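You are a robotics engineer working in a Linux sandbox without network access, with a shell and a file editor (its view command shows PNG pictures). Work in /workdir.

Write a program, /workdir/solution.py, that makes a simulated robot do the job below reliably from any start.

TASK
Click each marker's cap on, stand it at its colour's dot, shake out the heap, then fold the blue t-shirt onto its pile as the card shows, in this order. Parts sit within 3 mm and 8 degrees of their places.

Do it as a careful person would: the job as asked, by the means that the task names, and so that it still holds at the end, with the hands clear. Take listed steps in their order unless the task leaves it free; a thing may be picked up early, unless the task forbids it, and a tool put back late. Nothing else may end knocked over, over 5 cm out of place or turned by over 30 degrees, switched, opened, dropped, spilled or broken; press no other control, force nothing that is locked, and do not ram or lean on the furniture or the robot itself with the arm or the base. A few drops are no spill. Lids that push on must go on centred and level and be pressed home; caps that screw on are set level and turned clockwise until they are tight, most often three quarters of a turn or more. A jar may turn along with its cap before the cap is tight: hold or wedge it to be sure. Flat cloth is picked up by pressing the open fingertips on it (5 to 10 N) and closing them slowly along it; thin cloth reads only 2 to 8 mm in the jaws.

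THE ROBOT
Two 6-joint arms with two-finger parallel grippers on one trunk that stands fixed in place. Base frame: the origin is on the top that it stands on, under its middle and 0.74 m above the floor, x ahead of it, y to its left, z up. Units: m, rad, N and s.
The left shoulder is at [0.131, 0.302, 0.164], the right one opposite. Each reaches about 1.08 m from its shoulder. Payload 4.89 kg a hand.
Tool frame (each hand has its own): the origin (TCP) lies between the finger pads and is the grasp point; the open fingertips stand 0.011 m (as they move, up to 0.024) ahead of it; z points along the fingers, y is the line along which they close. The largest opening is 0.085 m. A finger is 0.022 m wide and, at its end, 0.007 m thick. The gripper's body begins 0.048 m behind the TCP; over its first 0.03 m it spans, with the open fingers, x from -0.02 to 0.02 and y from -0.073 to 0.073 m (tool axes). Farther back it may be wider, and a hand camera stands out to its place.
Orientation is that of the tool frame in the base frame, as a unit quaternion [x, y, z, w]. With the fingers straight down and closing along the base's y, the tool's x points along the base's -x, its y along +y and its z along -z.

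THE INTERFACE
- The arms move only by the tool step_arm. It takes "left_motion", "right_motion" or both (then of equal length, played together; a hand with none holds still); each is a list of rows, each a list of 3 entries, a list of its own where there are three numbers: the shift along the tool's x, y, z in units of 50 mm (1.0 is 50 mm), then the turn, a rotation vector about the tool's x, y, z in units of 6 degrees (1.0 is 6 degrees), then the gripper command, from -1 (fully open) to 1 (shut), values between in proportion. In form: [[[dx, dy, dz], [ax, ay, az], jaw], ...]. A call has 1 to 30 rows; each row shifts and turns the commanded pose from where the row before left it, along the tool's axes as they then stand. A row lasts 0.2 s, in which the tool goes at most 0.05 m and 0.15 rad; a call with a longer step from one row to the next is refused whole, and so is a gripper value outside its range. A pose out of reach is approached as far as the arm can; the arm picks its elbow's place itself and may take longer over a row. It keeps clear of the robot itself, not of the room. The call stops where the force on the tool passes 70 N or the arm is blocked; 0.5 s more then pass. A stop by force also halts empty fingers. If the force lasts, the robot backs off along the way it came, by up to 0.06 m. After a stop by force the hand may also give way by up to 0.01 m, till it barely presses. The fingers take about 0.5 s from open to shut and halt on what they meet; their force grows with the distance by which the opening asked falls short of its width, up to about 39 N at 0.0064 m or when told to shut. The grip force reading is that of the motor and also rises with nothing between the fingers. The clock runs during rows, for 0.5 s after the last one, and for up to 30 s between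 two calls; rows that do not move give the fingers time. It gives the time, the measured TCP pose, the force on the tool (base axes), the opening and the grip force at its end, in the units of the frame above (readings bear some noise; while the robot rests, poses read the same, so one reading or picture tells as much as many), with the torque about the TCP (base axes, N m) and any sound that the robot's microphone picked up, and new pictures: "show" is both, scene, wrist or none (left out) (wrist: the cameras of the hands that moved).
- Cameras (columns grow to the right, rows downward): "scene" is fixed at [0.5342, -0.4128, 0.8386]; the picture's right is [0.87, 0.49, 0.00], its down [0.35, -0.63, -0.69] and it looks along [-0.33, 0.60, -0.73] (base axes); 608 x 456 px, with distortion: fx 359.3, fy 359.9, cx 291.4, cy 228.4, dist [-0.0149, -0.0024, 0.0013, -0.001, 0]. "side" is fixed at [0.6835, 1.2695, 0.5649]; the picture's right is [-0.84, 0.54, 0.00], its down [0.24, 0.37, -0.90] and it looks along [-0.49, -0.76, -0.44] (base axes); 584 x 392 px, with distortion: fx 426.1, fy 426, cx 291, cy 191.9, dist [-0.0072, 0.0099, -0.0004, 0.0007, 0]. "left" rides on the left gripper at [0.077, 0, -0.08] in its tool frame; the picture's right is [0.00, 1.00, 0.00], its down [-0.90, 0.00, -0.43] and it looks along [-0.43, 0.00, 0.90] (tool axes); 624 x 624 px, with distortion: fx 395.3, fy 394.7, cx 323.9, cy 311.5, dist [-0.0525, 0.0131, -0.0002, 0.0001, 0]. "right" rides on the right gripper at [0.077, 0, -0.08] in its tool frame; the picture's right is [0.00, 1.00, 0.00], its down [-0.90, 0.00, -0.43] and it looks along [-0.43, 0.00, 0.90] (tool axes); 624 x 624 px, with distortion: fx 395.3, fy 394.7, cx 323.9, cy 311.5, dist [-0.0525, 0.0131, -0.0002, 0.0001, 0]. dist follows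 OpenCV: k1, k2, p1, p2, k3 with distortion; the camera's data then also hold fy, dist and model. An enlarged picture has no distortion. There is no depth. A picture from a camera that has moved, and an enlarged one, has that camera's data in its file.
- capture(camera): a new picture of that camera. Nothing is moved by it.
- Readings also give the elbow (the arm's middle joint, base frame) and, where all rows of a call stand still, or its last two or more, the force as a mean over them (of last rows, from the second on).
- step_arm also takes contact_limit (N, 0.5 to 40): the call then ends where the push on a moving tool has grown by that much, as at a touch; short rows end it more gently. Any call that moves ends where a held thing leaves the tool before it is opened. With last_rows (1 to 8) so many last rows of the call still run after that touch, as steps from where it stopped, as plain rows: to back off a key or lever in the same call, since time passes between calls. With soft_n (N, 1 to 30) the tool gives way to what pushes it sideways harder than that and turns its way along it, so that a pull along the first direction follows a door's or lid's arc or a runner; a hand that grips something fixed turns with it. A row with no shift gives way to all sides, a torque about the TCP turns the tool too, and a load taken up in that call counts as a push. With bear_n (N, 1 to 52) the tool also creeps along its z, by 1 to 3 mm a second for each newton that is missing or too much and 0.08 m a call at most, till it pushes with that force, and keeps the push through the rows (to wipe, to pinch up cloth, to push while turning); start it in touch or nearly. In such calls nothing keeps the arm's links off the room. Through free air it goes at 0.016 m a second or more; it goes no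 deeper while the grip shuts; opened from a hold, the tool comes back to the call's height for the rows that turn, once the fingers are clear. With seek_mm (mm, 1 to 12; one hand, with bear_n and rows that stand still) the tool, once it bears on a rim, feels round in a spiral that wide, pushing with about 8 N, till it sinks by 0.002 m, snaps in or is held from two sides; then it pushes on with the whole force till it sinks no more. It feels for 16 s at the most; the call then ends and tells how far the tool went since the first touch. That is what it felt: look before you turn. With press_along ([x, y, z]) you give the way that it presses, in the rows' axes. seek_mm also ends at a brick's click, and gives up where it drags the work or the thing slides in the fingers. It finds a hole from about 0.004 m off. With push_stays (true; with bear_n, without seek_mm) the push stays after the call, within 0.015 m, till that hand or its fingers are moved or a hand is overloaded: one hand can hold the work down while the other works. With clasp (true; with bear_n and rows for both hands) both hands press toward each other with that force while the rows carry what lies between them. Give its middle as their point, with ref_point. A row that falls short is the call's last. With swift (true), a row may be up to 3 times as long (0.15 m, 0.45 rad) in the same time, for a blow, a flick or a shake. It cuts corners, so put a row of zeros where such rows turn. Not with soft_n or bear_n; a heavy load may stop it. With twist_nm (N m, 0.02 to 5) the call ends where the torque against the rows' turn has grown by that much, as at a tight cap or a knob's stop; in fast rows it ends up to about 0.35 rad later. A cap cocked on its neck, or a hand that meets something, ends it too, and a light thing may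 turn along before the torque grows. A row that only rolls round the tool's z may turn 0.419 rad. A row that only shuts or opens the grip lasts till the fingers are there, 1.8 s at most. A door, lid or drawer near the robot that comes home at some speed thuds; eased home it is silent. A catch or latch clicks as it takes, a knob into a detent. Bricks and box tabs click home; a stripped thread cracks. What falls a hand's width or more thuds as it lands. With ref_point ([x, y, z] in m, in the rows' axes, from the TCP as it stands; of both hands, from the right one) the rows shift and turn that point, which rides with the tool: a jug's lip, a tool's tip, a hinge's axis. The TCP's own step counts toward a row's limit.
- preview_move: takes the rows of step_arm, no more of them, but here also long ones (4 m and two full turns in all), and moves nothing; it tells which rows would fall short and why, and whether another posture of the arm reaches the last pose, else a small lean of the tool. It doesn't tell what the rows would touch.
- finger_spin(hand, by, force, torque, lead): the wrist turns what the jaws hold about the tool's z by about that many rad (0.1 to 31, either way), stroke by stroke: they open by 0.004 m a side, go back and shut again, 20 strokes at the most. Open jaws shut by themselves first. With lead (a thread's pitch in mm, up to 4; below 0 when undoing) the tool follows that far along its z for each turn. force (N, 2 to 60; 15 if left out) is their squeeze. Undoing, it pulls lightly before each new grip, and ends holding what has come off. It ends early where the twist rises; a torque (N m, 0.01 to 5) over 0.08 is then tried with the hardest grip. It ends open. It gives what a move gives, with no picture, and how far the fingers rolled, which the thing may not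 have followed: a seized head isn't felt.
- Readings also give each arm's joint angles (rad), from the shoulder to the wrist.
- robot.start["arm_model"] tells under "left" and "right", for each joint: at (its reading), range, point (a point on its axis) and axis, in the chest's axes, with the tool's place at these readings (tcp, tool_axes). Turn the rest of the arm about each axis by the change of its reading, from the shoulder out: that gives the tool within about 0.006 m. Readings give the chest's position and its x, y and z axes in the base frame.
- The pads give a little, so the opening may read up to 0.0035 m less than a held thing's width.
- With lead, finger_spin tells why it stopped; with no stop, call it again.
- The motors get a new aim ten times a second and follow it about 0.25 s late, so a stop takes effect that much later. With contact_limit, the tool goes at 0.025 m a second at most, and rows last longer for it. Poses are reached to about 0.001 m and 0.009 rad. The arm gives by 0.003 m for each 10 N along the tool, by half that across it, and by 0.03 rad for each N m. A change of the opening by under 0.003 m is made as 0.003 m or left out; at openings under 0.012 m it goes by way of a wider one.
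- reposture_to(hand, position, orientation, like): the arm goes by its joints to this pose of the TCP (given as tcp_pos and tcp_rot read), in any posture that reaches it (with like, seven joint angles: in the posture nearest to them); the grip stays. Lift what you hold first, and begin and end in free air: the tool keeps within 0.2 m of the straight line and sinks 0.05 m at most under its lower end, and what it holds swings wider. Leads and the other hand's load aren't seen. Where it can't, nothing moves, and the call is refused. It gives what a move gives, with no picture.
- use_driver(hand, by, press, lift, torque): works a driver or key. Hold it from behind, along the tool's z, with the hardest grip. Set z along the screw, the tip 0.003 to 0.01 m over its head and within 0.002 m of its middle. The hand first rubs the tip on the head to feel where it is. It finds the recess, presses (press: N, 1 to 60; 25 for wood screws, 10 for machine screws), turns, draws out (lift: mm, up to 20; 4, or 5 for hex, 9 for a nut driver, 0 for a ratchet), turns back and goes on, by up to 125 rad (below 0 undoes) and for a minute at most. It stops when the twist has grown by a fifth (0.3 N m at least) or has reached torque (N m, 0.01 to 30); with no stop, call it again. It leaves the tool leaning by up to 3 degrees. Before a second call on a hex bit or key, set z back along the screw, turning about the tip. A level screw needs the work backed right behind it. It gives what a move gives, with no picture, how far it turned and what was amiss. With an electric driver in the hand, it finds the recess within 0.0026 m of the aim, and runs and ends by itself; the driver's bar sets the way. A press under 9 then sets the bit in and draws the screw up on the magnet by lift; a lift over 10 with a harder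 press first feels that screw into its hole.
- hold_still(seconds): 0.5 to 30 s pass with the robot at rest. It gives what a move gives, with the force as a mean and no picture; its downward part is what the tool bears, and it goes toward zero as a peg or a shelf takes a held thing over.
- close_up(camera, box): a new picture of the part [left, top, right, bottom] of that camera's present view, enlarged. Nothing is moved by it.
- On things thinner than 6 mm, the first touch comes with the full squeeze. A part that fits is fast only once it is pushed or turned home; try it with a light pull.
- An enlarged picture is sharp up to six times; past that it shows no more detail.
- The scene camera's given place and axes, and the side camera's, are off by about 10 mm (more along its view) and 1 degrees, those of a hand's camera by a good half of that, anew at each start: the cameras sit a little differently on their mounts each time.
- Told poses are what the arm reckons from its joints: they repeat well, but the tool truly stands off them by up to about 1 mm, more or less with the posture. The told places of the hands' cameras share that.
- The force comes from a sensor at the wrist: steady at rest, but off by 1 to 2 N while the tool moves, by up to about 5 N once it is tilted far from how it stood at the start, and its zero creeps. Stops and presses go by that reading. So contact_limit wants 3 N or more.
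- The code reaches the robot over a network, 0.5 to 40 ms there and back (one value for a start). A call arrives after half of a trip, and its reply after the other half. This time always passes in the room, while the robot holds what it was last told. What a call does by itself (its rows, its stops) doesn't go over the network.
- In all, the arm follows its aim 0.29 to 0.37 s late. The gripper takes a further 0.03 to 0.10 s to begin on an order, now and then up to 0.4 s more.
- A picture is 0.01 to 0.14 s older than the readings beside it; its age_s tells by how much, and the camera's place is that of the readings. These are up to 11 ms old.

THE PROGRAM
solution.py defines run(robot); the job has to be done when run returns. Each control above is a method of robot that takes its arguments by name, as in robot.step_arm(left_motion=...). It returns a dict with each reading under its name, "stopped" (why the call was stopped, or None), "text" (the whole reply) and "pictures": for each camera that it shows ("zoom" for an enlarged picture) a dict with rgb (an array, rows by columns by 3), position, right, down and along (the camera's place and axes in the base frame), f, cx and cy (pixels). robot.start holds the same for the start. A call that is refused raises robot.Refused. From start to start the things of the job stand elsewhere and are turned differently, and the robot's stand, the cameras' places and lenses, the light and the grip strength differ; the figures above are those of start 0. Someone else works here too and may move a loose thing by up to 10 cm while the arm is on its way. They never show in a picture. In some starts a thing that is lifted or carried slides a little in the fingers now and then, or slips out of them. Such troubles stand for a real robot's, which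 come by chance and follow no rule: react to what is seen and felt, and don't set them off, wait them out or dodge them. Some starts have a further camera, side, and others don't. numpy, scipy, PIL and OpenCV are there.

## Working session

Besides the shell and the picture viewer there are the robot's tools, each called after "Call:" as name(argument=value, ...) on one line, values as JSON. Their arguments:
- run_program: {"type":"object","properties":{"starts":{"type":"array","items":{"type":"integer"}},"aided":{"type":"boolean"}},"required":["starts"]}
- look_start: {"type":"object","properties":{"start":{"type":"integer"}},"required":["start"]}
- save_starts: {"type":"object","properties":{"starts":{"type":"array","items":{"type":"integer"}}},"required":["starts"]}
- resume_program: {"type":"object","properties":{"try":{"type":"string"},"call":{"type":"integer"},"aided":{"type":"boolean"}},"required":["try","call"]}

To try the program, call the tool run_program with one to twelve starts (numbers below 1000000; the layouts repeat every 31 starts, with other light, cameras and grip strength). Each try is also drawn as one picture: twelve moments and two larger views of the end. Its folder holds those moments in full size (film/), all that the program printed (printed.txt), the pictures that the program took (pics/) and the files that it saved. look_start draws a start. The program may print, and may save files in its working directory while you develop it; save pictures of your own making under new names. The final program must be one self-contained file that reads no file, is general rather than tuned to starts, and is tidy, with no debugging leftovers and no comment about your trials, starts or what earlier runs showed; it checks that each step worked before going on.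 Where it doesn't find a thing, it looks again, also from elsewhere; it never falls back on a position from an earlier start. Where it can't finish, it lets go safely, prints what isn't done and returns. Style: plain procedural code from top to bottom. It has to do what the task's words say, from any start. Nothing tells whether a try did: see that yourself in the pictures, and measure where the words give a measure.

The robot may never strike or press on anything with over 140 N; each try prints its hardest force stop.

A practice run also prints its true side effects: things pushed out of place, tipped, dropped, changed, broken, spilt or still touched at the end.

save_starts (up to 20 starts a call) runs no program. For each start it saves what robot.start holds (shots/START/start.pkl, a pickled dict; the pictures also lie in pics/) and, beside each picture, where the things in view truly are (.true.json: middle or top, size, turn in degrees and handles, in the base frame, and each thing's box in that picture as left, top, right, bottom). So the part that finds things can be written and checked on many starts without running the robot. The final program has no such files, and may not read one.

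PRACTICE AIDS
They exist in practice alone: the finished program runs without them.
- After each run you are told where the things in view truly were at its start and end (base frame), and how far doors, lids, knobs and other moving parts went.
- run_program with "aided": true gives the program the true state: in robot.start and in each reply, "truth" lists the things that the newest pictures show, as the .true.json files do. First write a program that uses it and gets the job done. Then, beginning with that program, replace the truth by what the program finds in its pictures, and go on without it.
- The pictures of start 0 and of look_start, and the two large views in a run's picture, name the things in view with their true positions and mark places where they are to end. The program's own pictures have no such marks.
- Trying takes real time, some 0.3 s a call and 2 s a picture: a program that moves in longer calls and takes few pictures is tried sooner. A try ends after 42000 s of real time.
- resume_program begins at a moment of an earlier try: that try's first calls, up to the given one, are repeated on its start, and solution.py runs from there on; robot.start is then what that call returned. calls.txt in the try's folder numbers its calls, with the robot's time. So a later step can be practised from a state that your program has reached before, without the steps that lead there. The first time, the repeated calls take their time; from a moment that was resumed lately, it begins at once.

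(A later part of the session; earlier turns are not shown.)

View /workdir/tmp/a.png

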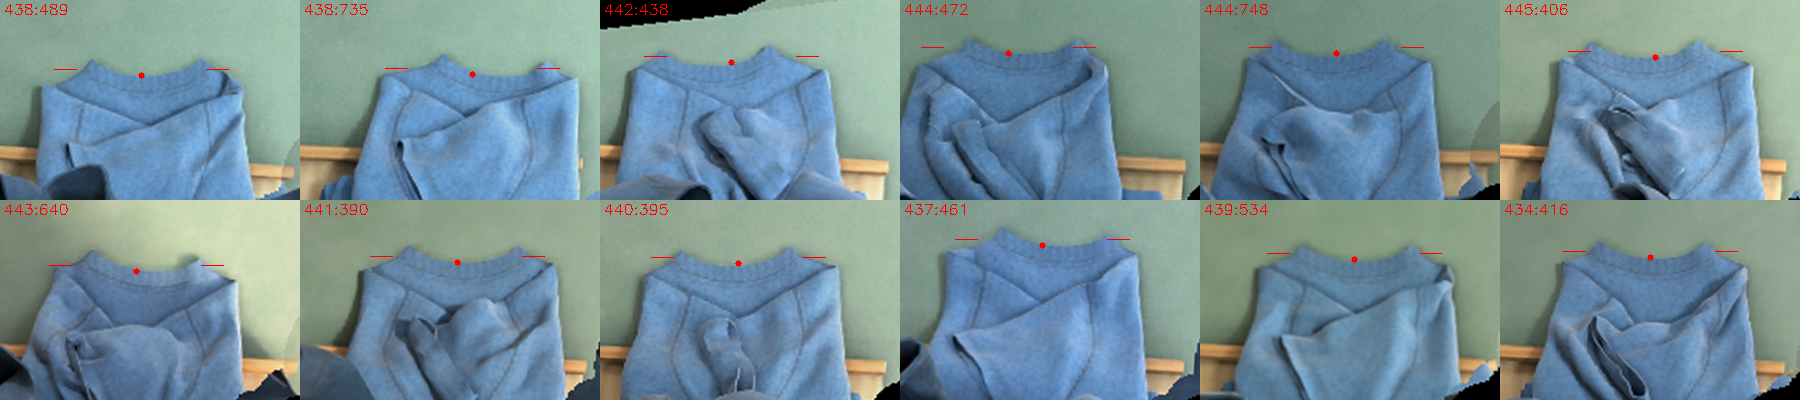

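```bash
cd /workdir; wc -l src/*.py; cat src/shirt.py
```

```text
    14 src/b1.py
    30 src/b2.py
    87 src/b3.py
    27 src/b4.py
    28 src/b5.py
   158 src/base.py
   155 src/base_v1.py
    64 src/c1.py
   110 src/cam.py
   186 src/cloth.py
   149 src/cloth_v1.py
   186 src/cloth_v10.py
   186 src/cloth_v11.py
   123 src/cloth_v2.py
   146 src/cloth_v3.py
   148 src/cloth_v4.py
   156 src/cloth_v5.py
   156 src/cloth_v6.py
   166 src/cloth_v7.py
   166 src/cloth_v8.py
   184 src/cloth_v9.py
   184 src/dbg.py
    33 src/e1.py
    24 src/e2.py
    51 src/e3.py
    37 src/e4.py
    31 src/e5.py
    45 src/e6.py
    89 src/e7.py
    51 src/e8.py
    64 src/e9.py
    71 src/f1.py
    34 src/f2.py
    34 src/f3.py
   151 src/fold.py
   159 src/fold_v1.py
    88 src/g1.py
    91 src/g2.py
    55 src/g3.py
    14 src/g4.py
    52 src/g5.py
    84 src/g6.py
    65 src/g7.py
   117 src/h1.py
   203 src/kin.py
    67 src/kin_old.py
   125 src/kin_v1.py
   166 src/kin_v2.py
   182 src/kin_v3.py
   185 src/kin_v4.py
   187 src/kin_v5.py
   200 src/kin_v6.py
    13 src/m1.py
    35 src/main.py
   509 src/markers.py
   296 src/markers_v1.py
   460 src/markers_v2.py
   484 src/markers_v3.py
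   500 src/markers_v4.py
   505 src/markers_v5.py
   511 src/markers_v6.py
    20 src/q1.py
    25 src/q2.py
    20 src/q3.py
    30 src/r1.py
    18 src/r2.py
   102 src/rods.py
    96 src/rods_v1.py
    96 src/rods_v2.py
   155 src/see.py
   138 src/see_v1.py
   139 src/see_v2.py
   142 src/see_v3.py
   155 src/see_v4.py
   499 src/shirt.py
   284 src/shirt_v1.py
   479 src/shirt_v10.py
   479 src/shirt_v11.py
   485 src/shirt_v12.py
   494 src/shirt_v13.py
   302 src/shirt_v2.py
   328 src/shirt_v3.py
   396 src/shirt_v4.py
   405 src/shirt_v5.py
   435 src/shirt_v6.py
   449 src/shirt_v7.py
   471 src/shirt_v8.py
   477 src/shirt_v9.py
    20 src/x1.py
    18 src/x2.py
    52 src/x3.py
    48 src/x4.py
   134 src/x5.py
    17 src/y1.py
    17 src/y2.py
    39 src/y3.py
    92 src/z1.py
    52 src/z2.py
    35 src/z3.py
 16520 total


NECK, GRIP_LINE, ABOUT_AHEAD = 0.476, 0.398, range(75, 130, 5)
FOOT, PILE, PILE_HALF = ARM_BASE * [1, -1, 0], vec(0.35, 0.081, 0.05), np.array([0.122, 0.1075])
# The way of the hands that lay the folded shirt down: toward the collars from the pile's middle, and above the pile's top.
LAYING = [(-0.143, 0.24), (-0.143, 0.185), (-0.081, 0.157), (-0.002, 0.096), (0.056, 0.021)]
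# Seconds after which the shirt isn't shaken out anew, and after which nothing more is tried with it.
PATIENCE = 1100, 1500


def inspect(z=0.003):
    """The shirt on the table, seen by both hands' cameras; None if it isn't there."""
    approach({"left": lookout("left", vec(0.31, 0.53, 0) + S["shift"], 0.62, (270, 300, 240, 330), rest()), "right": (*rest(), OPEN)})
    views = [glance("left")]
    approach({"left": ASIDE, "right": lookout("right", vec(0.31, 0.38, 0) + S["shift"], 0.48, (100, 120, 80, 140), ASIDE)})
    views.append(glance("right"))
    keep(S.get("tag", "table"), views)  #D
    return cloth_map(views, z)


def pile_view(z, distance, heading, tilt):
    middle = at(PILE + S["shift"] + S["pile moved"], z)
    approach({"left": ASIDE, "right": lookout("right", middle, distance, heading + np.array([0, 20, -20, 40]), ASIDE, (tilt, tilt + 10, tilt + 25))})
    return glance("right", False)


def inspect_pile(z):
    """The pile, and what lies on it, from straight above."""
    views = [pile_view(PILE[2], 0.40, 120, 15)]
    keep("pile" if z > 0.05 else "bare", views)  #D
    m = cloth_map(views, z, (-np.inf, boxes()[0, 1, 1] + 0.03))
    if m is None:
        raise Stuck("the pile isn't found")
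    return m


def find_pile():
    """The pile's middle, the way in which its collars point and where its print lies."""
    m = inspect_pile(0.047)
    (x, y), _, angle = cv2.minAreaRect((m["points"] * 1000).astype(np.float32))
    S["pile"], S["print"] = vec(x / 1000, y / 1000, (135 + (angle + 45) % 90) * DEG), find_print(m)
    S["pile moved"] = at(S["pile"] - PILE - S["shift"], 0)
    print("pile", S["pile moved"], S["pile"][2] / DEG, _, in_shirt(S["pile"], S["print"]))  #D


def pile_top():
    """A grid of points on the top of the pile, in rows from its folds to its collars."""
    views = [pile_view(0.06, 0.33, heading, tilt) for heading, tilt in [(105, 25), (135, 8), (180, 25)]]
    keep("stereo", views)  #D
    grid = on_shirt(S["pile"], *np.mgrid[-0.10:0.10:0.001, -0.08:0.08:0.001])
    return grid + relief(views, grid)[..., None] * Z


def ways(lie):
    """The directions up the shirt and to its right."""
    return flat(lie[2]), flat(lie[2] - math.pi / 2)


def off_foot(point, far):
    """The nearest point that is at least so far from the left arm's foot."""
    away = at(point - FOOT, 0)
    return point + unit(away) * max(far - np.linalg.norm(away), 0)


def in_reach(spot):
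    """The nearest spot on the table that the fingers can get to."""
    return np.minimum(off_foot(spot, 0.128), at(S["table"][1] - 0.012, 0))


def edge_at(m, point, way, depth=0.007):
    """The spot so deep inside the shirt's outline on a line through the point, on the side to which the way leads."""
    points = at(point, 0) + np.arange(-0.06, 0.06, 0.001)[:, None] * way
    inside = np.flatnonzero(read(m, "outside", points) < 0)
    return points[inside.max(initial=0)] - depth * way


def corner_at(m, point, way, within):
    """The point of the shirt near this one that lies farthest along a way."""
    near = m["points"][np.linalg.norm(m["points"] - point[:2], axis=1) < within]
    if not len(near):
        raise Stuck("the shirt's corner isn't where it should be")
    return at(near[(near @ way[:2]).argmax()], 0)


def end_hold(m, end):
    """A spot just inside this end of the shirt, and the way out from it."""
    out = unit(end - at(m["points"][np.linalg.norm(m["points"] - end[:2], axis=1) < 0.035].mean(0), 0) + 1e-4 * X)
    return in_reach(end - 0.008 * out), out


def hem_hold(m, lie, side):
    up, out = ways(lie)[0], side * ways(lie)[1]
    spot = edge_at(m, corner_at(m, on_shirt(lie, 0, 0.17 * side), out - up, 0.1) + 0.016 * up, out)
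    return in_reach(spot - np.linalg.norm(in_reach(spot) - spot) * out)


def cuff_hold(m, lie, side, u):
    """A spot on the cuff, so far up the shirt, and the way out from it."""
    out = on_shirt((0, 0, lie[2]), -0.575, 0.818 * side)
    return in_reach(edge_at(m, on_shirt(lie, u, side * (0.21 + 0.7 * (u - 0.268))), out)), out


def sleeve_hold(m, lie, side):
    """A spot on the sleeve's upper edge, from which the opposite hem corner hangs lowest, and the way out from it."""
    out = on_shirt((0, 0, lie[2]), 0.84, 0.54 * side)
    return in_reach(edge_at(m, on_shirt(lie, 0.385, 0.2 * side), out, 0.01)), out


def clear_of_shoulder(spots):
    """The shift along the table that brings these spots out from under the left shoulder."""
    return max(0.0, *(0.3 - spot[0] for spot in spots)) * X + 0.05 * Z


def hanging_length():
    """How far the shirt hangs down from the left hand."""
    top = tip_of("left")
    approach({"right": lookout("right", at(top, 0.3), 0.5, (90, 75, 105), None, (80, 70, 60))})
    v = glance("right")
    keep("hang", [v])  #D
    heights, across = np.arange(top[2] - 0.15, 0.03, -0.004), unit(np.cross(top - v["place"], Z))
    grid = at(top, 0) + heights[:, None, None] * Z + np.arange(-0.16, 0.16, 0.004)[:, None] * across
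    labels, count = ndimage.label(ndimage.binary_opening(is_blue(warp(v, grid)) & (warp(v, grid, v["hidden"]) == 0), iterations=2))
    if not count:
        raise Stuck("the shirt doesn't hang from the hand")
    return top[2] - heights[(labels == 1 + np.bincount(labels.ravel())[1:].argmax()).any(1)].min()


def over_the_edge(span, z):
    edge, y = S["table"][1, 0], max(0.24, 0.26 + S["shift"][1])
    return {"right": vec(edge + 0.04, y, z), "left": vec(edge + 0.02, y + span, z)}


def stretch(span):
    """Draws the left hand so far from the right one, or till the shirt between them is taut, and gives the span that it leaves."""
    right = tip_of("right")
    way = unit(tip_of("left") - right)
    if follow(plan({"left": [right + span * way], "right": [right]}), step=0.004, contact_limit=3)["stopped"]:
        span = np.linalg.norm(tip_of("left") - right) - 0.015
        follow(plan({"left": [right + span * way], "right": [right]}))
    return span


def shake_out(spot, out):
    """Shakes the shirt from this spot, takes its lowest corner with the right hand, shakes it between both and draws it onto the table."""
    edge, dy = S["table"][1, 0], max(S["shift"][1], 0)
    tail, way = vec(edge - 0.105, 0.30 + dy, 0), flat(110 * DEG)
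    turn = ((125 - math.atan2(out[1], out[0]) / DEG + 180) % 360 - 180) * (spot[2] >= 0)
    free = spot + (clear_of_shoulder([spot]) if spot[1] < 0.65 else 0.05 * Z)
    approach({"right": (*rest(), OPEN)})
    turning = [np.r_[at((free + tail) / 2 + 0.07 * X, 0.6), turn / 2], np.r_[at(tail + 0.07 * way, 0.66), turn]]
    follow(pinch({"left": [spot, free, at(free, 0.3), *turning]}, {"left": out}, 0.03))
    print("turn", turn, lean_of("left"))  #D
    S["lifted"] = True
    for _ in range(2):
        shake(["left"], 0.10, 3)
        length = hanging_length()
        if length > 0.42:
            break
    drawn = min(0.40, length - 0.05)
    follow(plan({"left": [at(tail, length + 0.02), at(tail + 0.10 * way, length - 0.06), at(tail + drawn * way, length + 0.07 - drawn)]}))
    approach({"right": lookout("right", tail + 0.08 * way, 0.35, (90, 110, 70))})
    views = [glance("right")]
    keep("tail", views)  #D
    m = cloth_map(views, 0.005)
    if m is None:
        raise Stuck("the shirt's lower end isn't seen")
    spot, out = end_hold(m, corner_at(m, vec(1.35, tail[1], 0), -way, 1))
    span = 0.087 + 0.69 * np.linalg.norm((tip_of("left") - spot)[:2]) + 0.9 * tip_of("left")[2]
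    slack = over_the_edge(span - 0.04, 0.37)
    pinch({"right": [spot, at(spot, 0.22), slack["right"]]}, {"right": out})
    follow(plan({h: [at(tip_of(h), max(0.22, tip_of(h)[2] + 0.05)), slack[h]] for h in HANDS}))
    span = stretch(span)
    print("length", length, "span", span, force("left"), force("right"), lean_of("left"), lean_of("right"))  #D
    shake(HANDS, 0.09, 2)
    end = vec(edge - 0.18 + 0.27 * dy, 0.29 + 0.8 * dy, 0)
    rights = [over_the_edge(span, 0.14)["right"], at(end + 0.10 * X, 0.07), at(end, 0.012)]
    follow(plan({"right": rights, "left": [r + span * flat(angle * DEG) for r, angle in zip(rights, (93, 113, 134 + 45 * dy))]}))
    release(0.03, HANDS)


def from_rim(lie):
    """How far the spread shirt's hem keeps from the board's rim."""
    return on_shirt(lie, 0, np.array([-0.17, 0.17]))[:, 1].min() - boxes()[0, 1, 1]


def best_lie():
    """Where the spread shirt fits best between the board, the left arm's foot and the table's edges."""
    edge = outline([1, -1])[0]

    def space(lie):
        points = on_shirt(lie, *edge.T)
        x, y = S["table"][1] - points[:, :2].max(0)
        foot = np.linalg.norm(points - FOOT, axis=1).min() - 0.075
        return min(foot, (x + 0.035) / 2, (y + 0.07) / 3, (from_rim(lie) - 0.005) / 2, 0.015) - 0.01 * lie[1]

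    return max((vec(S["table"][1, 0] - 0.008 - 0.17 * math.sin(angle * DEG), y, angle * DEG) for angle in range(92, 108, 2) for y in np.arange(0.24, 0.42, 0.01)), key=space)


def drawing_in(span, right_angle, left_angle):
    """The tracks on which the hands draw the hanging shirt flat over the table's front edge; their turns count from these angles of the shirt."""
    goal, tracks = best_lie(), {h: [] for h in HANDS}
    out, angle, front, end = ways(goal)[1], goal[2] / DEG, over_the_edge(0, 0.37)["right"] + [0.05, 0.025, 0], on_shirt(goal, 0.014, -0.16)
    for point, along, slope, down in [(front, 93, 90, 0), (at(front, 0.14), 95, 90, 0), (at(end + 0.33 * out, 0.10), angle, 60, 0),
                                      (at(end + 0.2 * out, 0.06), angle, 25, 0), (at(end + 0.06 * out, 0.035), angle, 8, 0.55), (at(end, 0.007), angle, 0, 1)]:
        point[1] = min(point[1], max(S["table"][1, 1] - NECK, end[1]))
        ahead = 0.09 * down * (math.sin(slope * DEG) * Z - math.cos(slope * DEG) * out)
        tracks["right"].append(np.r_[point, along - right_angle])
        left = point + (span - max(0.012, span - 0.366) * down) * unit(0.35 * flat(along * DEG) + ahead)
        tracks["left"].append(np.r_[off_foot(left, 0.145), along - left_angle + 35 * down])
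    return {h: stroked(track, -0.03 * out) for h, track in tracks.items()}


def spread(m, lie, side):
    """Lifts the shirt by the hem corner and the sleeve of this side, shakes it and draws it flat. Taken by its outer side, it is turned over.
    The more it lay doubled, the wider it is stretched."""
    (cuff, off_cuff), hem, armpit = cuff_hold(m, lie, side, 0.345), hem_hold(m, lie, side), on_shirt(lie, *HALF_SHIRT[2] * [1, side])
    wide = np.interp(len(m["points"]) * CELL ** 2, [0.13, 0.16], [0.392, 0.373])
    span, free = min(np.linalg.norm(hem - armpit) + np.linalg.norm(cuff - armpit), 0.365), clear_of_shoulder([(hem + cuff) / 2])
    drawing = drawing_in(span, lie[2] / DEG, lie[2] / DEG - 35 * side)
    tracks = {h: [spot, spot + free, at(spot + free + 0.03 * X, 0.22)] + drawing[h] for h, spot in [("right", hem), ("left", cuff)]}
    follow(pinch(tracks, {"right": side * ways(lie)[1], "left": off_cuff})[:3])
    legs = plan(drawing_in(stretch(wide), 93, 93))
    print("span", span, np.linalg.norm(tip_of("left") - tip_of("right")), force("left"), force("right"), len(m["points"]) * CELL ** 2)  #D
    shake(HANDS, 0.09, 2)
    lay(legs[1:], 0.048)


def smooth(m, lie):
    """Draws hem corners and shoulders that lie short of their places outward, which takes the pleats out, and draws the shirt off the board's rim."""
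    (up, right), near = ways(lie), from_rim(lie)
    away = (0.03 - near) * (near < 0.012)
    for side in (-1, 1):
        hem, shoulder = np.maximum(read(m, "outside", on_shirt(lie, [0, 0.455], np.array([0.14, 0.115]) * side)), 0)
        seam = max(0, *read(m, "outside", on_shirt(lie, [hem + 0.03], 0.17 * side)))
        shifts = {"right": seam * side * right + (away - hem - 0.003) * up, "left": (away + shoulder + 0.004) * up}
        ends = {"right": in_reach(on_shirt(lie, 0.019 + away - min(near, 0), 0.014 + 0.132 * side)), "left": in_reach(on_shirt(lie, 0.429 + away, 0.115 * side))}
        if max(hem, seam, shoulder, away) > 0.008:
            slide({h: (ends[h] - shifts[h], shifts[h], side * right) for h in HANDS})


def find_heap():
    """A spot by which to lift the shirt from the shelf beside the table, and the way out from it."""
    looks = [(vec(x, 0.95, -0.04) + S["shift"], heading) for x, heading in [(0.02, 200), (0.2, 160), (-0.1, 240)]]
    for _ in range(5):
        target, heading = looks.pop(0)
        approach({"left": lookout("left", target, 0.38, (heading, heading + 30, heading - 30), rest()), "right": (*rest(), OPEN)})
        views = [glance("left")]
        keep("heap", views)  #D
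        m = cloth_map(views, -0.03, (S["table"][1, 1], np.inf))
        if m and np.linalg.norm(m["points"].mean(0) - target[:2]) < 0.06:
            out = flat(S["dice"].uniform(188, 197) * DEG)
            return at(edge_at(m, at(m["points"].mean(0), 0) + 0.09 * out, out, 0.008), -0.04), out
        looks.insert(0 if m else len(looks), (at(m["points"].mean(0), -0.04) if m else target, heading))
    raise Stuck("the shirt isn't found")


def any_hold(m, heading):
    """A spot by which to lift the shirt, and the way out from it: its end toward the heading if it lies on the table,
    else its side on the pile, else the heap's edge."""
    points = m["points"] if m else np.zeros((0, 2))
    clear = np.linalg.norm(points - FOOT[:2], axis=1) > 0.24
    free = points[clear & (points[:, 1] > boxes()[0, 1, 1] + 0.035) & (points < S["table"][1] - 0.01).all(1)]
    if len(free) * CELL ** 2 > 0.003:
        return end_hold(m, at(free[(free @ flat(S["dice"].normal(heading, 15) * DEG)[:2]).argmax()], 0))
    if S.get("lifted"):
        top = pile_top().reshape(-1, 3)
        covered = top[top[:, 2] > PILE[2] + 0.005]
        if len(covered) > 0.12 * len(top):
            armpit = on_shirt(S["pile"], S["dice"].normal(-0.01, 0.01), -0.07, PILE[2])
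            return at(covered[np.linalg.norm(covered - armpit, axis=1).argmin()], PILE[2] + 0.008), ways(S["pile"])[0]
    return find_heap()


def crease(u):
    """How far from the middle the sides are folded; the hem's end is narrower, so that it stays hidden under the chest."""
    return 0.089 + 0.027 * u


def lay_in_turn(legs, tracks):
    """Lays the hem down just before the sleeve, since the left shoulder swings over a hem that lies near its foot."""
    heading = lean_of("left")[0]
    follow(legs, 0.025)
    lay(plan({"right": tracks["right"][2:]}), 0.025)
    approach({"right": (*rest(), OPEN)})
    lay(plan({"left": tracks["left"][1:] - np.r_[0, 0, 0, (lean_of("left")[0] - heading + 180) % 360 - 180]}), 0.025)


def fold_side(m, lie, side):
    """Folds this side of the shirt, with its sleeve, onto the back; the inner side comes first. Gives the new map and lie."""
    up, out = ways(lie)[0], side * ways(lie)[1]
    (cuff, off_cuff), tracks = cuff_hold(m, lie, side, 0.33), {}
    for hand, spot, half, turn, pull, stroke in [("right", hem_hold(m, lie, side), crease(0), 0, -0.001, -out),
                                                 ("left", cuff, crease(0.33) + 0.0105, 70 * side, 0.013, off_cuff - 2 * (off_cuff @ out) * out)]:
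        flap = side * in_shirt(lie, spot)[1] - half
        arc = [np.r_[spot - across * flap * out + pull * up + (0.007 * across + high * flap) * Z, turn * across / 2] for across, high in [(1, 0.85), (2, 0)]]
        tracks[hand] = [spot] + stroked(arc, 0.03 * stroke)
    closing, (top, end) = {"right": out, "left": off_cuff}, tracks["left"][1:3]
    if side < 0 and np.linalg.norm(tracks["right"][2][:3] - FOOT) < 0.263:
        tracks["left"][1] = 0.55 * top + 0.45 * end
        laid = attempt(lay_in_turn, pinch({"right": tracks["right"][:3], "left": [cuff, top, tracks["left"][1]]}, closing), tracks)
    else:
        laid = attempt(lay, pinch(tracks, closing), 0.025)
    if not laid:
        release(0.03, HANDS)
    S["tag"] = "one" if side < 0 else "strip"  #D
    m = inspect(0.005)
    if m is None:
        raise Stuck("the shirt isn't on the table")
    u, w = outline([1, -1])[0].T
    lie, misses = refine(m, lie, np.c_[u, np.clip(w, 0.002 - crease(u), crease(u) - 0.002 + (side < 0))])
    print("check", side, lie, f"{agreement(misses, 0.008):.2f} {agreement(misses, 0.015):.2f} {np.nanmin(misses):.3f} {np.nanmax(misses):.3f}")  #D
    if agreement(misses, 0.015) < 0.75 + 0.05 * side or np.nanmin(misses) < -0.024:
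        raise Stuck("a side's fold isn't straight")
    return m, lie


def look_at_collar(lie):
    """Where the middle of the strip is at the level of its neck, as seen by the hands that hold up its hem."""
    views = sorted((glance(h, False) for h in HANDS), key=lambda v: abs(in_shirt(lie, v["place"])[1]))
    keep("dragged", views)  #D
    m = cloth_map(views, 0.005, (boxes()[0, 1, 1] + 0.005, np.inf))
    seen, miss = find_collar(m, lie) if m else (lie, 1)
    print("collar", in_shirt(lie, on_shirt(seen, NECK, 0)), seen[2] / DEG, miss, TRUTH[0] and in_shirt(lie, TRUTH[0]["neck"]))  #D
    if miss > 0.004:
        raise Stuck("the collar isn't seen")
    lie = np.r_[on_shirt((*on_shirt(seen, NECK, 0)[:2], lie[2]), -NECK, 0)[:2], lie[2]]
    sides = [in_shirt(lie, edge_at(m, on_shirt(lie, 0.425, s * crease(0.425)), s * ways(lie)[1], 0))[1] for s in (-1, 1)]
    print("sides", sides)  #D
    return on_shirt(lie, NECK, np.mean(sides) * (abs(np.ptp(sides) / 2 - crease(0.425)) < 0.012))


def fold_hem(m, lie):
    """Draws the strip by its hem corners till its upper half lies across the pile, where both hands reach it, and folds the hem up to the collar.
    It halts on the way to look at the collar against the table. Gives the shirt's lie."""
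    (up, out), pile, sides = ways(lie), S["pile"], {"right": -1, "left": 1}
    closing = {h: unit(s * out - up) for h, s in sides.items()}
    spots = {h: corner_at(m, on_shirt(lie, 0, s * crease(0)), closing[h], 0.06) - 0.014 * closing[h] for h, s in sides.items()}
    skew, across = (spots["left"] - spots["right"]) @ up / 2, {h: in_shirt(lie, spot)[1] for h, spot in spots.items()}

    def lie_at(neck, angle):
        return np.r_[(neck - NECK * flat(angle))[:2], angle]

    def tracks(now, turned, steps):
        return {h: [np.r_[on_shirt(now, u + s * skew * math.cos(2 * yaw * DEG), across[h], z), turned - s * (yaw - steps[0][2])] for u, z, yaw in steps]
                for h, s in sides.items()}

    halt, top = lie_at(on_shirt(pile, 0, 0.235), pile[2] - 88 * DEG), [(0.14, 0.205, 18), (0.27, 0.235, 45)]
    first = tracks(halt, (halt[2] - lie[2]) / DEG, [(0.35, 0.115, 0), (0.035, 0.12, 0), *top, (0.27, 0.075, 90), (0.27, 0.15, 90), (0.27, 0.075, 90)])
    follow(pinch({h: [spot, at(spot - 0.02 * up, 0.07)] + first[h] for h, spot in spots.items()}, closing, 0.03, 0.067)[:5], 0.035)
    neck, hem = look_at_collar(halt), on_shirt(halt, 0.035, 0)
    way, reach, pull = unit(neck - hem), (np.linalg.norm(neck - hem) + 0.447) / 2, in_shirt(pile, neck)[1] - 0.073
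    # A collar that lies off the line stays mostly off it while the strip is drawn on.
    course = unit(way + 3 * ways(halt)[0])
    drawn = lie_at(neck - pull * course, math.atan2(course[1], course[0]))
    if abs(in_shirt(pile, on_shirt(drawn, NECK, 0))[0]) > 0.045:
        raise Stuck("the shirt would miss the pile")
    back = tracks(halt, 0, [*top[::-1], (0.035, 0.12, 0)])
    over = tracks(drawn, (drawn[2] - halt[2]) / DEG, [top[1], *top, (0.37, 0.15, 80), (GRIP_LINE + 0.015, 0.075, 90)])
    farther = np.r_[neck - (pull + reach) * way - hem, 0]
    lay(plan({h: stroked(back[h][1:] + [back[h][-1] + farther] + over[h][1:], 0.016 * (ways(drawn)[0] + s * ways(drawn)[1])) for h, s in sides.items()}), 0.03)
    inspect_pile(0.062)  #D
    print("neck off", TRUTH[0] and np.array(in_shirt(drawn, TRUTH[0]["neck"])) - [NECK, 0], drawn[2] / DEG, reach, skew, across)  #D
    return drawn


def turn_onto_pile(lie):
    """Lifts the folded shirt by hem and shoulders together, turns it and lays it face up on the pile, its collar over the others."""
    up, pile, tracks = ways(lie)[0], S["pile"], {}
    turn = (pile[2] - math.pi - lie[2]) / DEG
    for hand, w in (("left", 0.076), ("right", -0.076)):
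        spot = on_shirt(lie, GRIP_LINE + 0.042, -w, PILE[2] + 0.001)
        turning = np.r_[on_shirt(pile, -0.07, -0.05, 0.30) + w * flat(lie[2] + (90 + turn / 2) * DEG), turn / 2]
        laying = [np.r_[on_shirt(pile, u, w, PILE[2] + z), turn] for u, z in LAYING]
        tracks[hand] = [spot, at(spot - 0.11 * up, 0.17), at(spot - 0.16 * up, 0.29), turning] + stroked(laying, 0.08 * ways(pile)[0] + 0.004 * Z)
    FILM.update(HANDS)  #D
    legs = pinch(tracks, {h: up for h in HANDS}, 0.084, 0.133, 8)
    follow(legs[:4], 0.035)
    truth("hang")  #D
    lay(legs[4:], 0.025, 0.044)
    FILM.clear()  #D


def pat_down(spot):
    """Presses a bulge on the pile flat."""
    hover, down = plan({"right": [spot + 0.05 * Z, at(spot, PILE[2] + 0.006)]}, {"right": ways(S["pile"])[0]})
    approach({"right": (*hover[0]["right"], 0.025)})
    press(down[-1], 0.025, 8)
    release(0.025, ["right"])


def check_pile():
    """Pats bulges down, and makes sure that the shirt covers the pile squarely and smoothly, with its print and collar on top."""
    m = inspect_pile(0.062)
    shown, (u, w) = find_print(m), in_shirt(S["pile"], m["points"])
    print("on pile", np.array([u.min(), u.max(), w.min(), w.max()]), shown is not None and shown - S["print"])  #D
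    oblique()  #D
    if shown is None:
        raise Stuck("the shirt doesn't lie face up on the pile")
    along, across = np.subtract(in_shirt(S["pile"], shown), in_shirt(S["pile"], S["print"]))
    sticks_out = np.minimum(np.abs(w) - PILE_HALF[1] - 0.01, np.abs(w - across) - 0.122).max() > 0
    if abs(along - 0.015) > 0.028 or abs(across) > 0.028 or np.abs(u).max() > PILE_HALF[0] + 0.024 or sticks_out:
        raise Stuck("the shirt doesn't lie square on the pile")
    for pats in (3, 2, 1, 0):
        top = pile_top()
        heights, level = top[..., 2], np.median(top[..., 2])
        print("heights", level, heights.max(), np.unravel_index(heights.argmax(), heights.shape), "low", np.percentile(heights[:-25], 3), "collar", heights[-20:, 50:-50].mean())  #D
        if heights.max() - level < 0.0135 or not pats:
            break
        pat_down(top[heights == heights.max()][0])
    inspect_pile(0.062)  #D
    if np.percentile(heights[:-25], 3) < PILE[2] or heights.max() - level > 0.02 or heights[-20:, 50:-50].mean() > level:
        raise Stuck("the shirt doesn't lie smoothly on the pile")


def put_shirt_down():
    """Drapes a shirt that is still in hand on the free part of the table."""
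    hand = next((h for h in HANDS if S["jaw"][h] == 1 and opening(h) > LAYER / 2 and tip_of(h)[2] > 0.07), None)
    release(0.03, [h for h in HANDS if h != hand])
    if hand:
        middle = vec(S["table"][1, 0] - 0.18, 0.33 + 0.7 * max(S["shift"][1], 0) if hand == "left" else 0.3, 0)
        end = middle + (0.3 * flat(100 * DEG) if hand == "left" else vec(-0.07, 0.05, 0))
        attempt(approach, {"right": (*rest(), OPEN)} if hand == "left" else {"left": ASIDE})
        for z, lifted in itertools.product((0.56, 0.46, 0.36, 0.2), (0.3, 0)):
            if attempt(lambda: go(*sum(plan({hand: [at(tip_of(hand), max(tip_of(hand)[2], lifted)), at(middle, z), at(end, 0.06)]}), []))):
                return


def flatness(m):
    """The shirt's lie, the share of its outline that is where it belongs if it lies spread face down, and the widest miss."""
    edge, out = outline([1, -1])
    lie, misses = match(m, edge, out, ABOUT_AHEAD)
    misses = misses[~np.isnan(misses) & (on_shirt(lie, *edge.T)[:, :2] < S["table"][1] + 0.015).all(1)]
    face_down = find_print(m) is None and abs(lie[2] / DEG - 100) < 15
    return lie, face_down * ((-0.02 < misses) & (misses < 0.01)).sum() / max(len(misses), 100), misses.max(initial=0)


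def lately(done, *steps):
    """The last of the steps that were done, as far back as they were of these kinds."""
    return list(itertools.takewhile(lambda step: step in steps, done[::-1]))


def next_steps(m, done):
    """The steps that would bring the shirt on, the best first, from how it lies and from what was done; each comes with what it has to know."""
    if m:
        lie, share, widest = flatness(m)
        print("open", lie, best_lie(), f"{share:.2f} print {9.0 * (find_print(m) is not None)}", *[f"| {s} {l[2] / DEG:.0f} {max(e, 0):.2f}" for s in (1, -1) for e, l in [find_side(m, s, ABOUT_AHEAD)]], f"rim {from_rim(lie):.3f}")  #D
        on_table = from_rim(lie) > 0.012 and on_shirt(lie, *HALF_SHIRT[5])[1] < S["table"][1, 1] + 0.03
        smoothed = len(lately(done, smooth))
        if on_table and share > 0.91 - 0.06 * min(smoothed, 2) and lately(done, fold, smooth).count(fold) < 2:
            yield fold, m, lie
        if share > 0.5 + 0.19 * smoothed and widest < 0.07:
            yield smooth, m, lie
        for side in (1, -1) * (lately(done, spread, smooth, fold).count(spread) < 3 + (find_print(m) is not None)):
            clear, lie = find_side(m, side, ABOUT_AHEAD)
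            if clear > 0 and 77 < lie[2] / DEG < 116:
                yield spread, m, lie, side
        # Hung by its inner sleeve, the shirt comes to lie with the loose half of its hem underneath, out of the fingers' way.
        for side, needed in [(-1, 0.45), (1, 0.3), (-1, 0.1), (1, 0.1)]:
            clear, lie = find_side(m, side, range(0, 360, 5))
            print("any", side, lie, clear)  #D
            if clear > needed:
                yield shake_out, *sleeve_hold(m, lie, side)


def fold(m, lie):
    for side in (-1, 1):
        m, lie = fold_side(m, lie, side)
    find_pile()
    turn_onto_pile(fold_hem(m, lie))
    check_pile()


def fold_shirt():
    """Shakes the heap out, spreads the shirt and folds it; after each step it looks at what the shirt needs next.
    A step that has left the shirt as it was isn't tried again."""
    find_pile()
    m, done, in_vain, began = None, [], [], S["last"]["time"]
    while len(in_vain) < 12:
        try:
            before, m = m, inspect() if in_vain else None
            if bool(m) != bool(before) or m and (m["body"] ^ before["body"]).sum() * CELL ** 2 > 0.0015:
                in_vain = []
            untried = ((step, *facts) for step, *facts in next_steps(m, done) if (step, facts[2:]) not in in_vain)
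            step, *facts = next(untried, None) or (shake_out, *any_hold(m, 295 if len(lately(done, shake_out)) % 3 else 50))
            if S["last"]["time"] > began + PATIENCE[step is not shake_out]:
                break
            done, in_vain = done + [step], in_vain + [(step, facts[2:])]
            S["tag"] = {shake_out: "diag", spread: "flat", smooth: "flatter", fold: "x"}[step]  #D
            step(*facts)
            if step is fold:
                return
        except Stuck as trouble:
            print(f"Setback: {trouble}.")
            failed(trouble)  #D
            S["tag"] = "stuck"  #D
            in_vain.append(None)
            attempt(put_shirt_down)
            attempt(release, 0.04, HANDS)
    raise Stuck("the shirt isn't folded")
```

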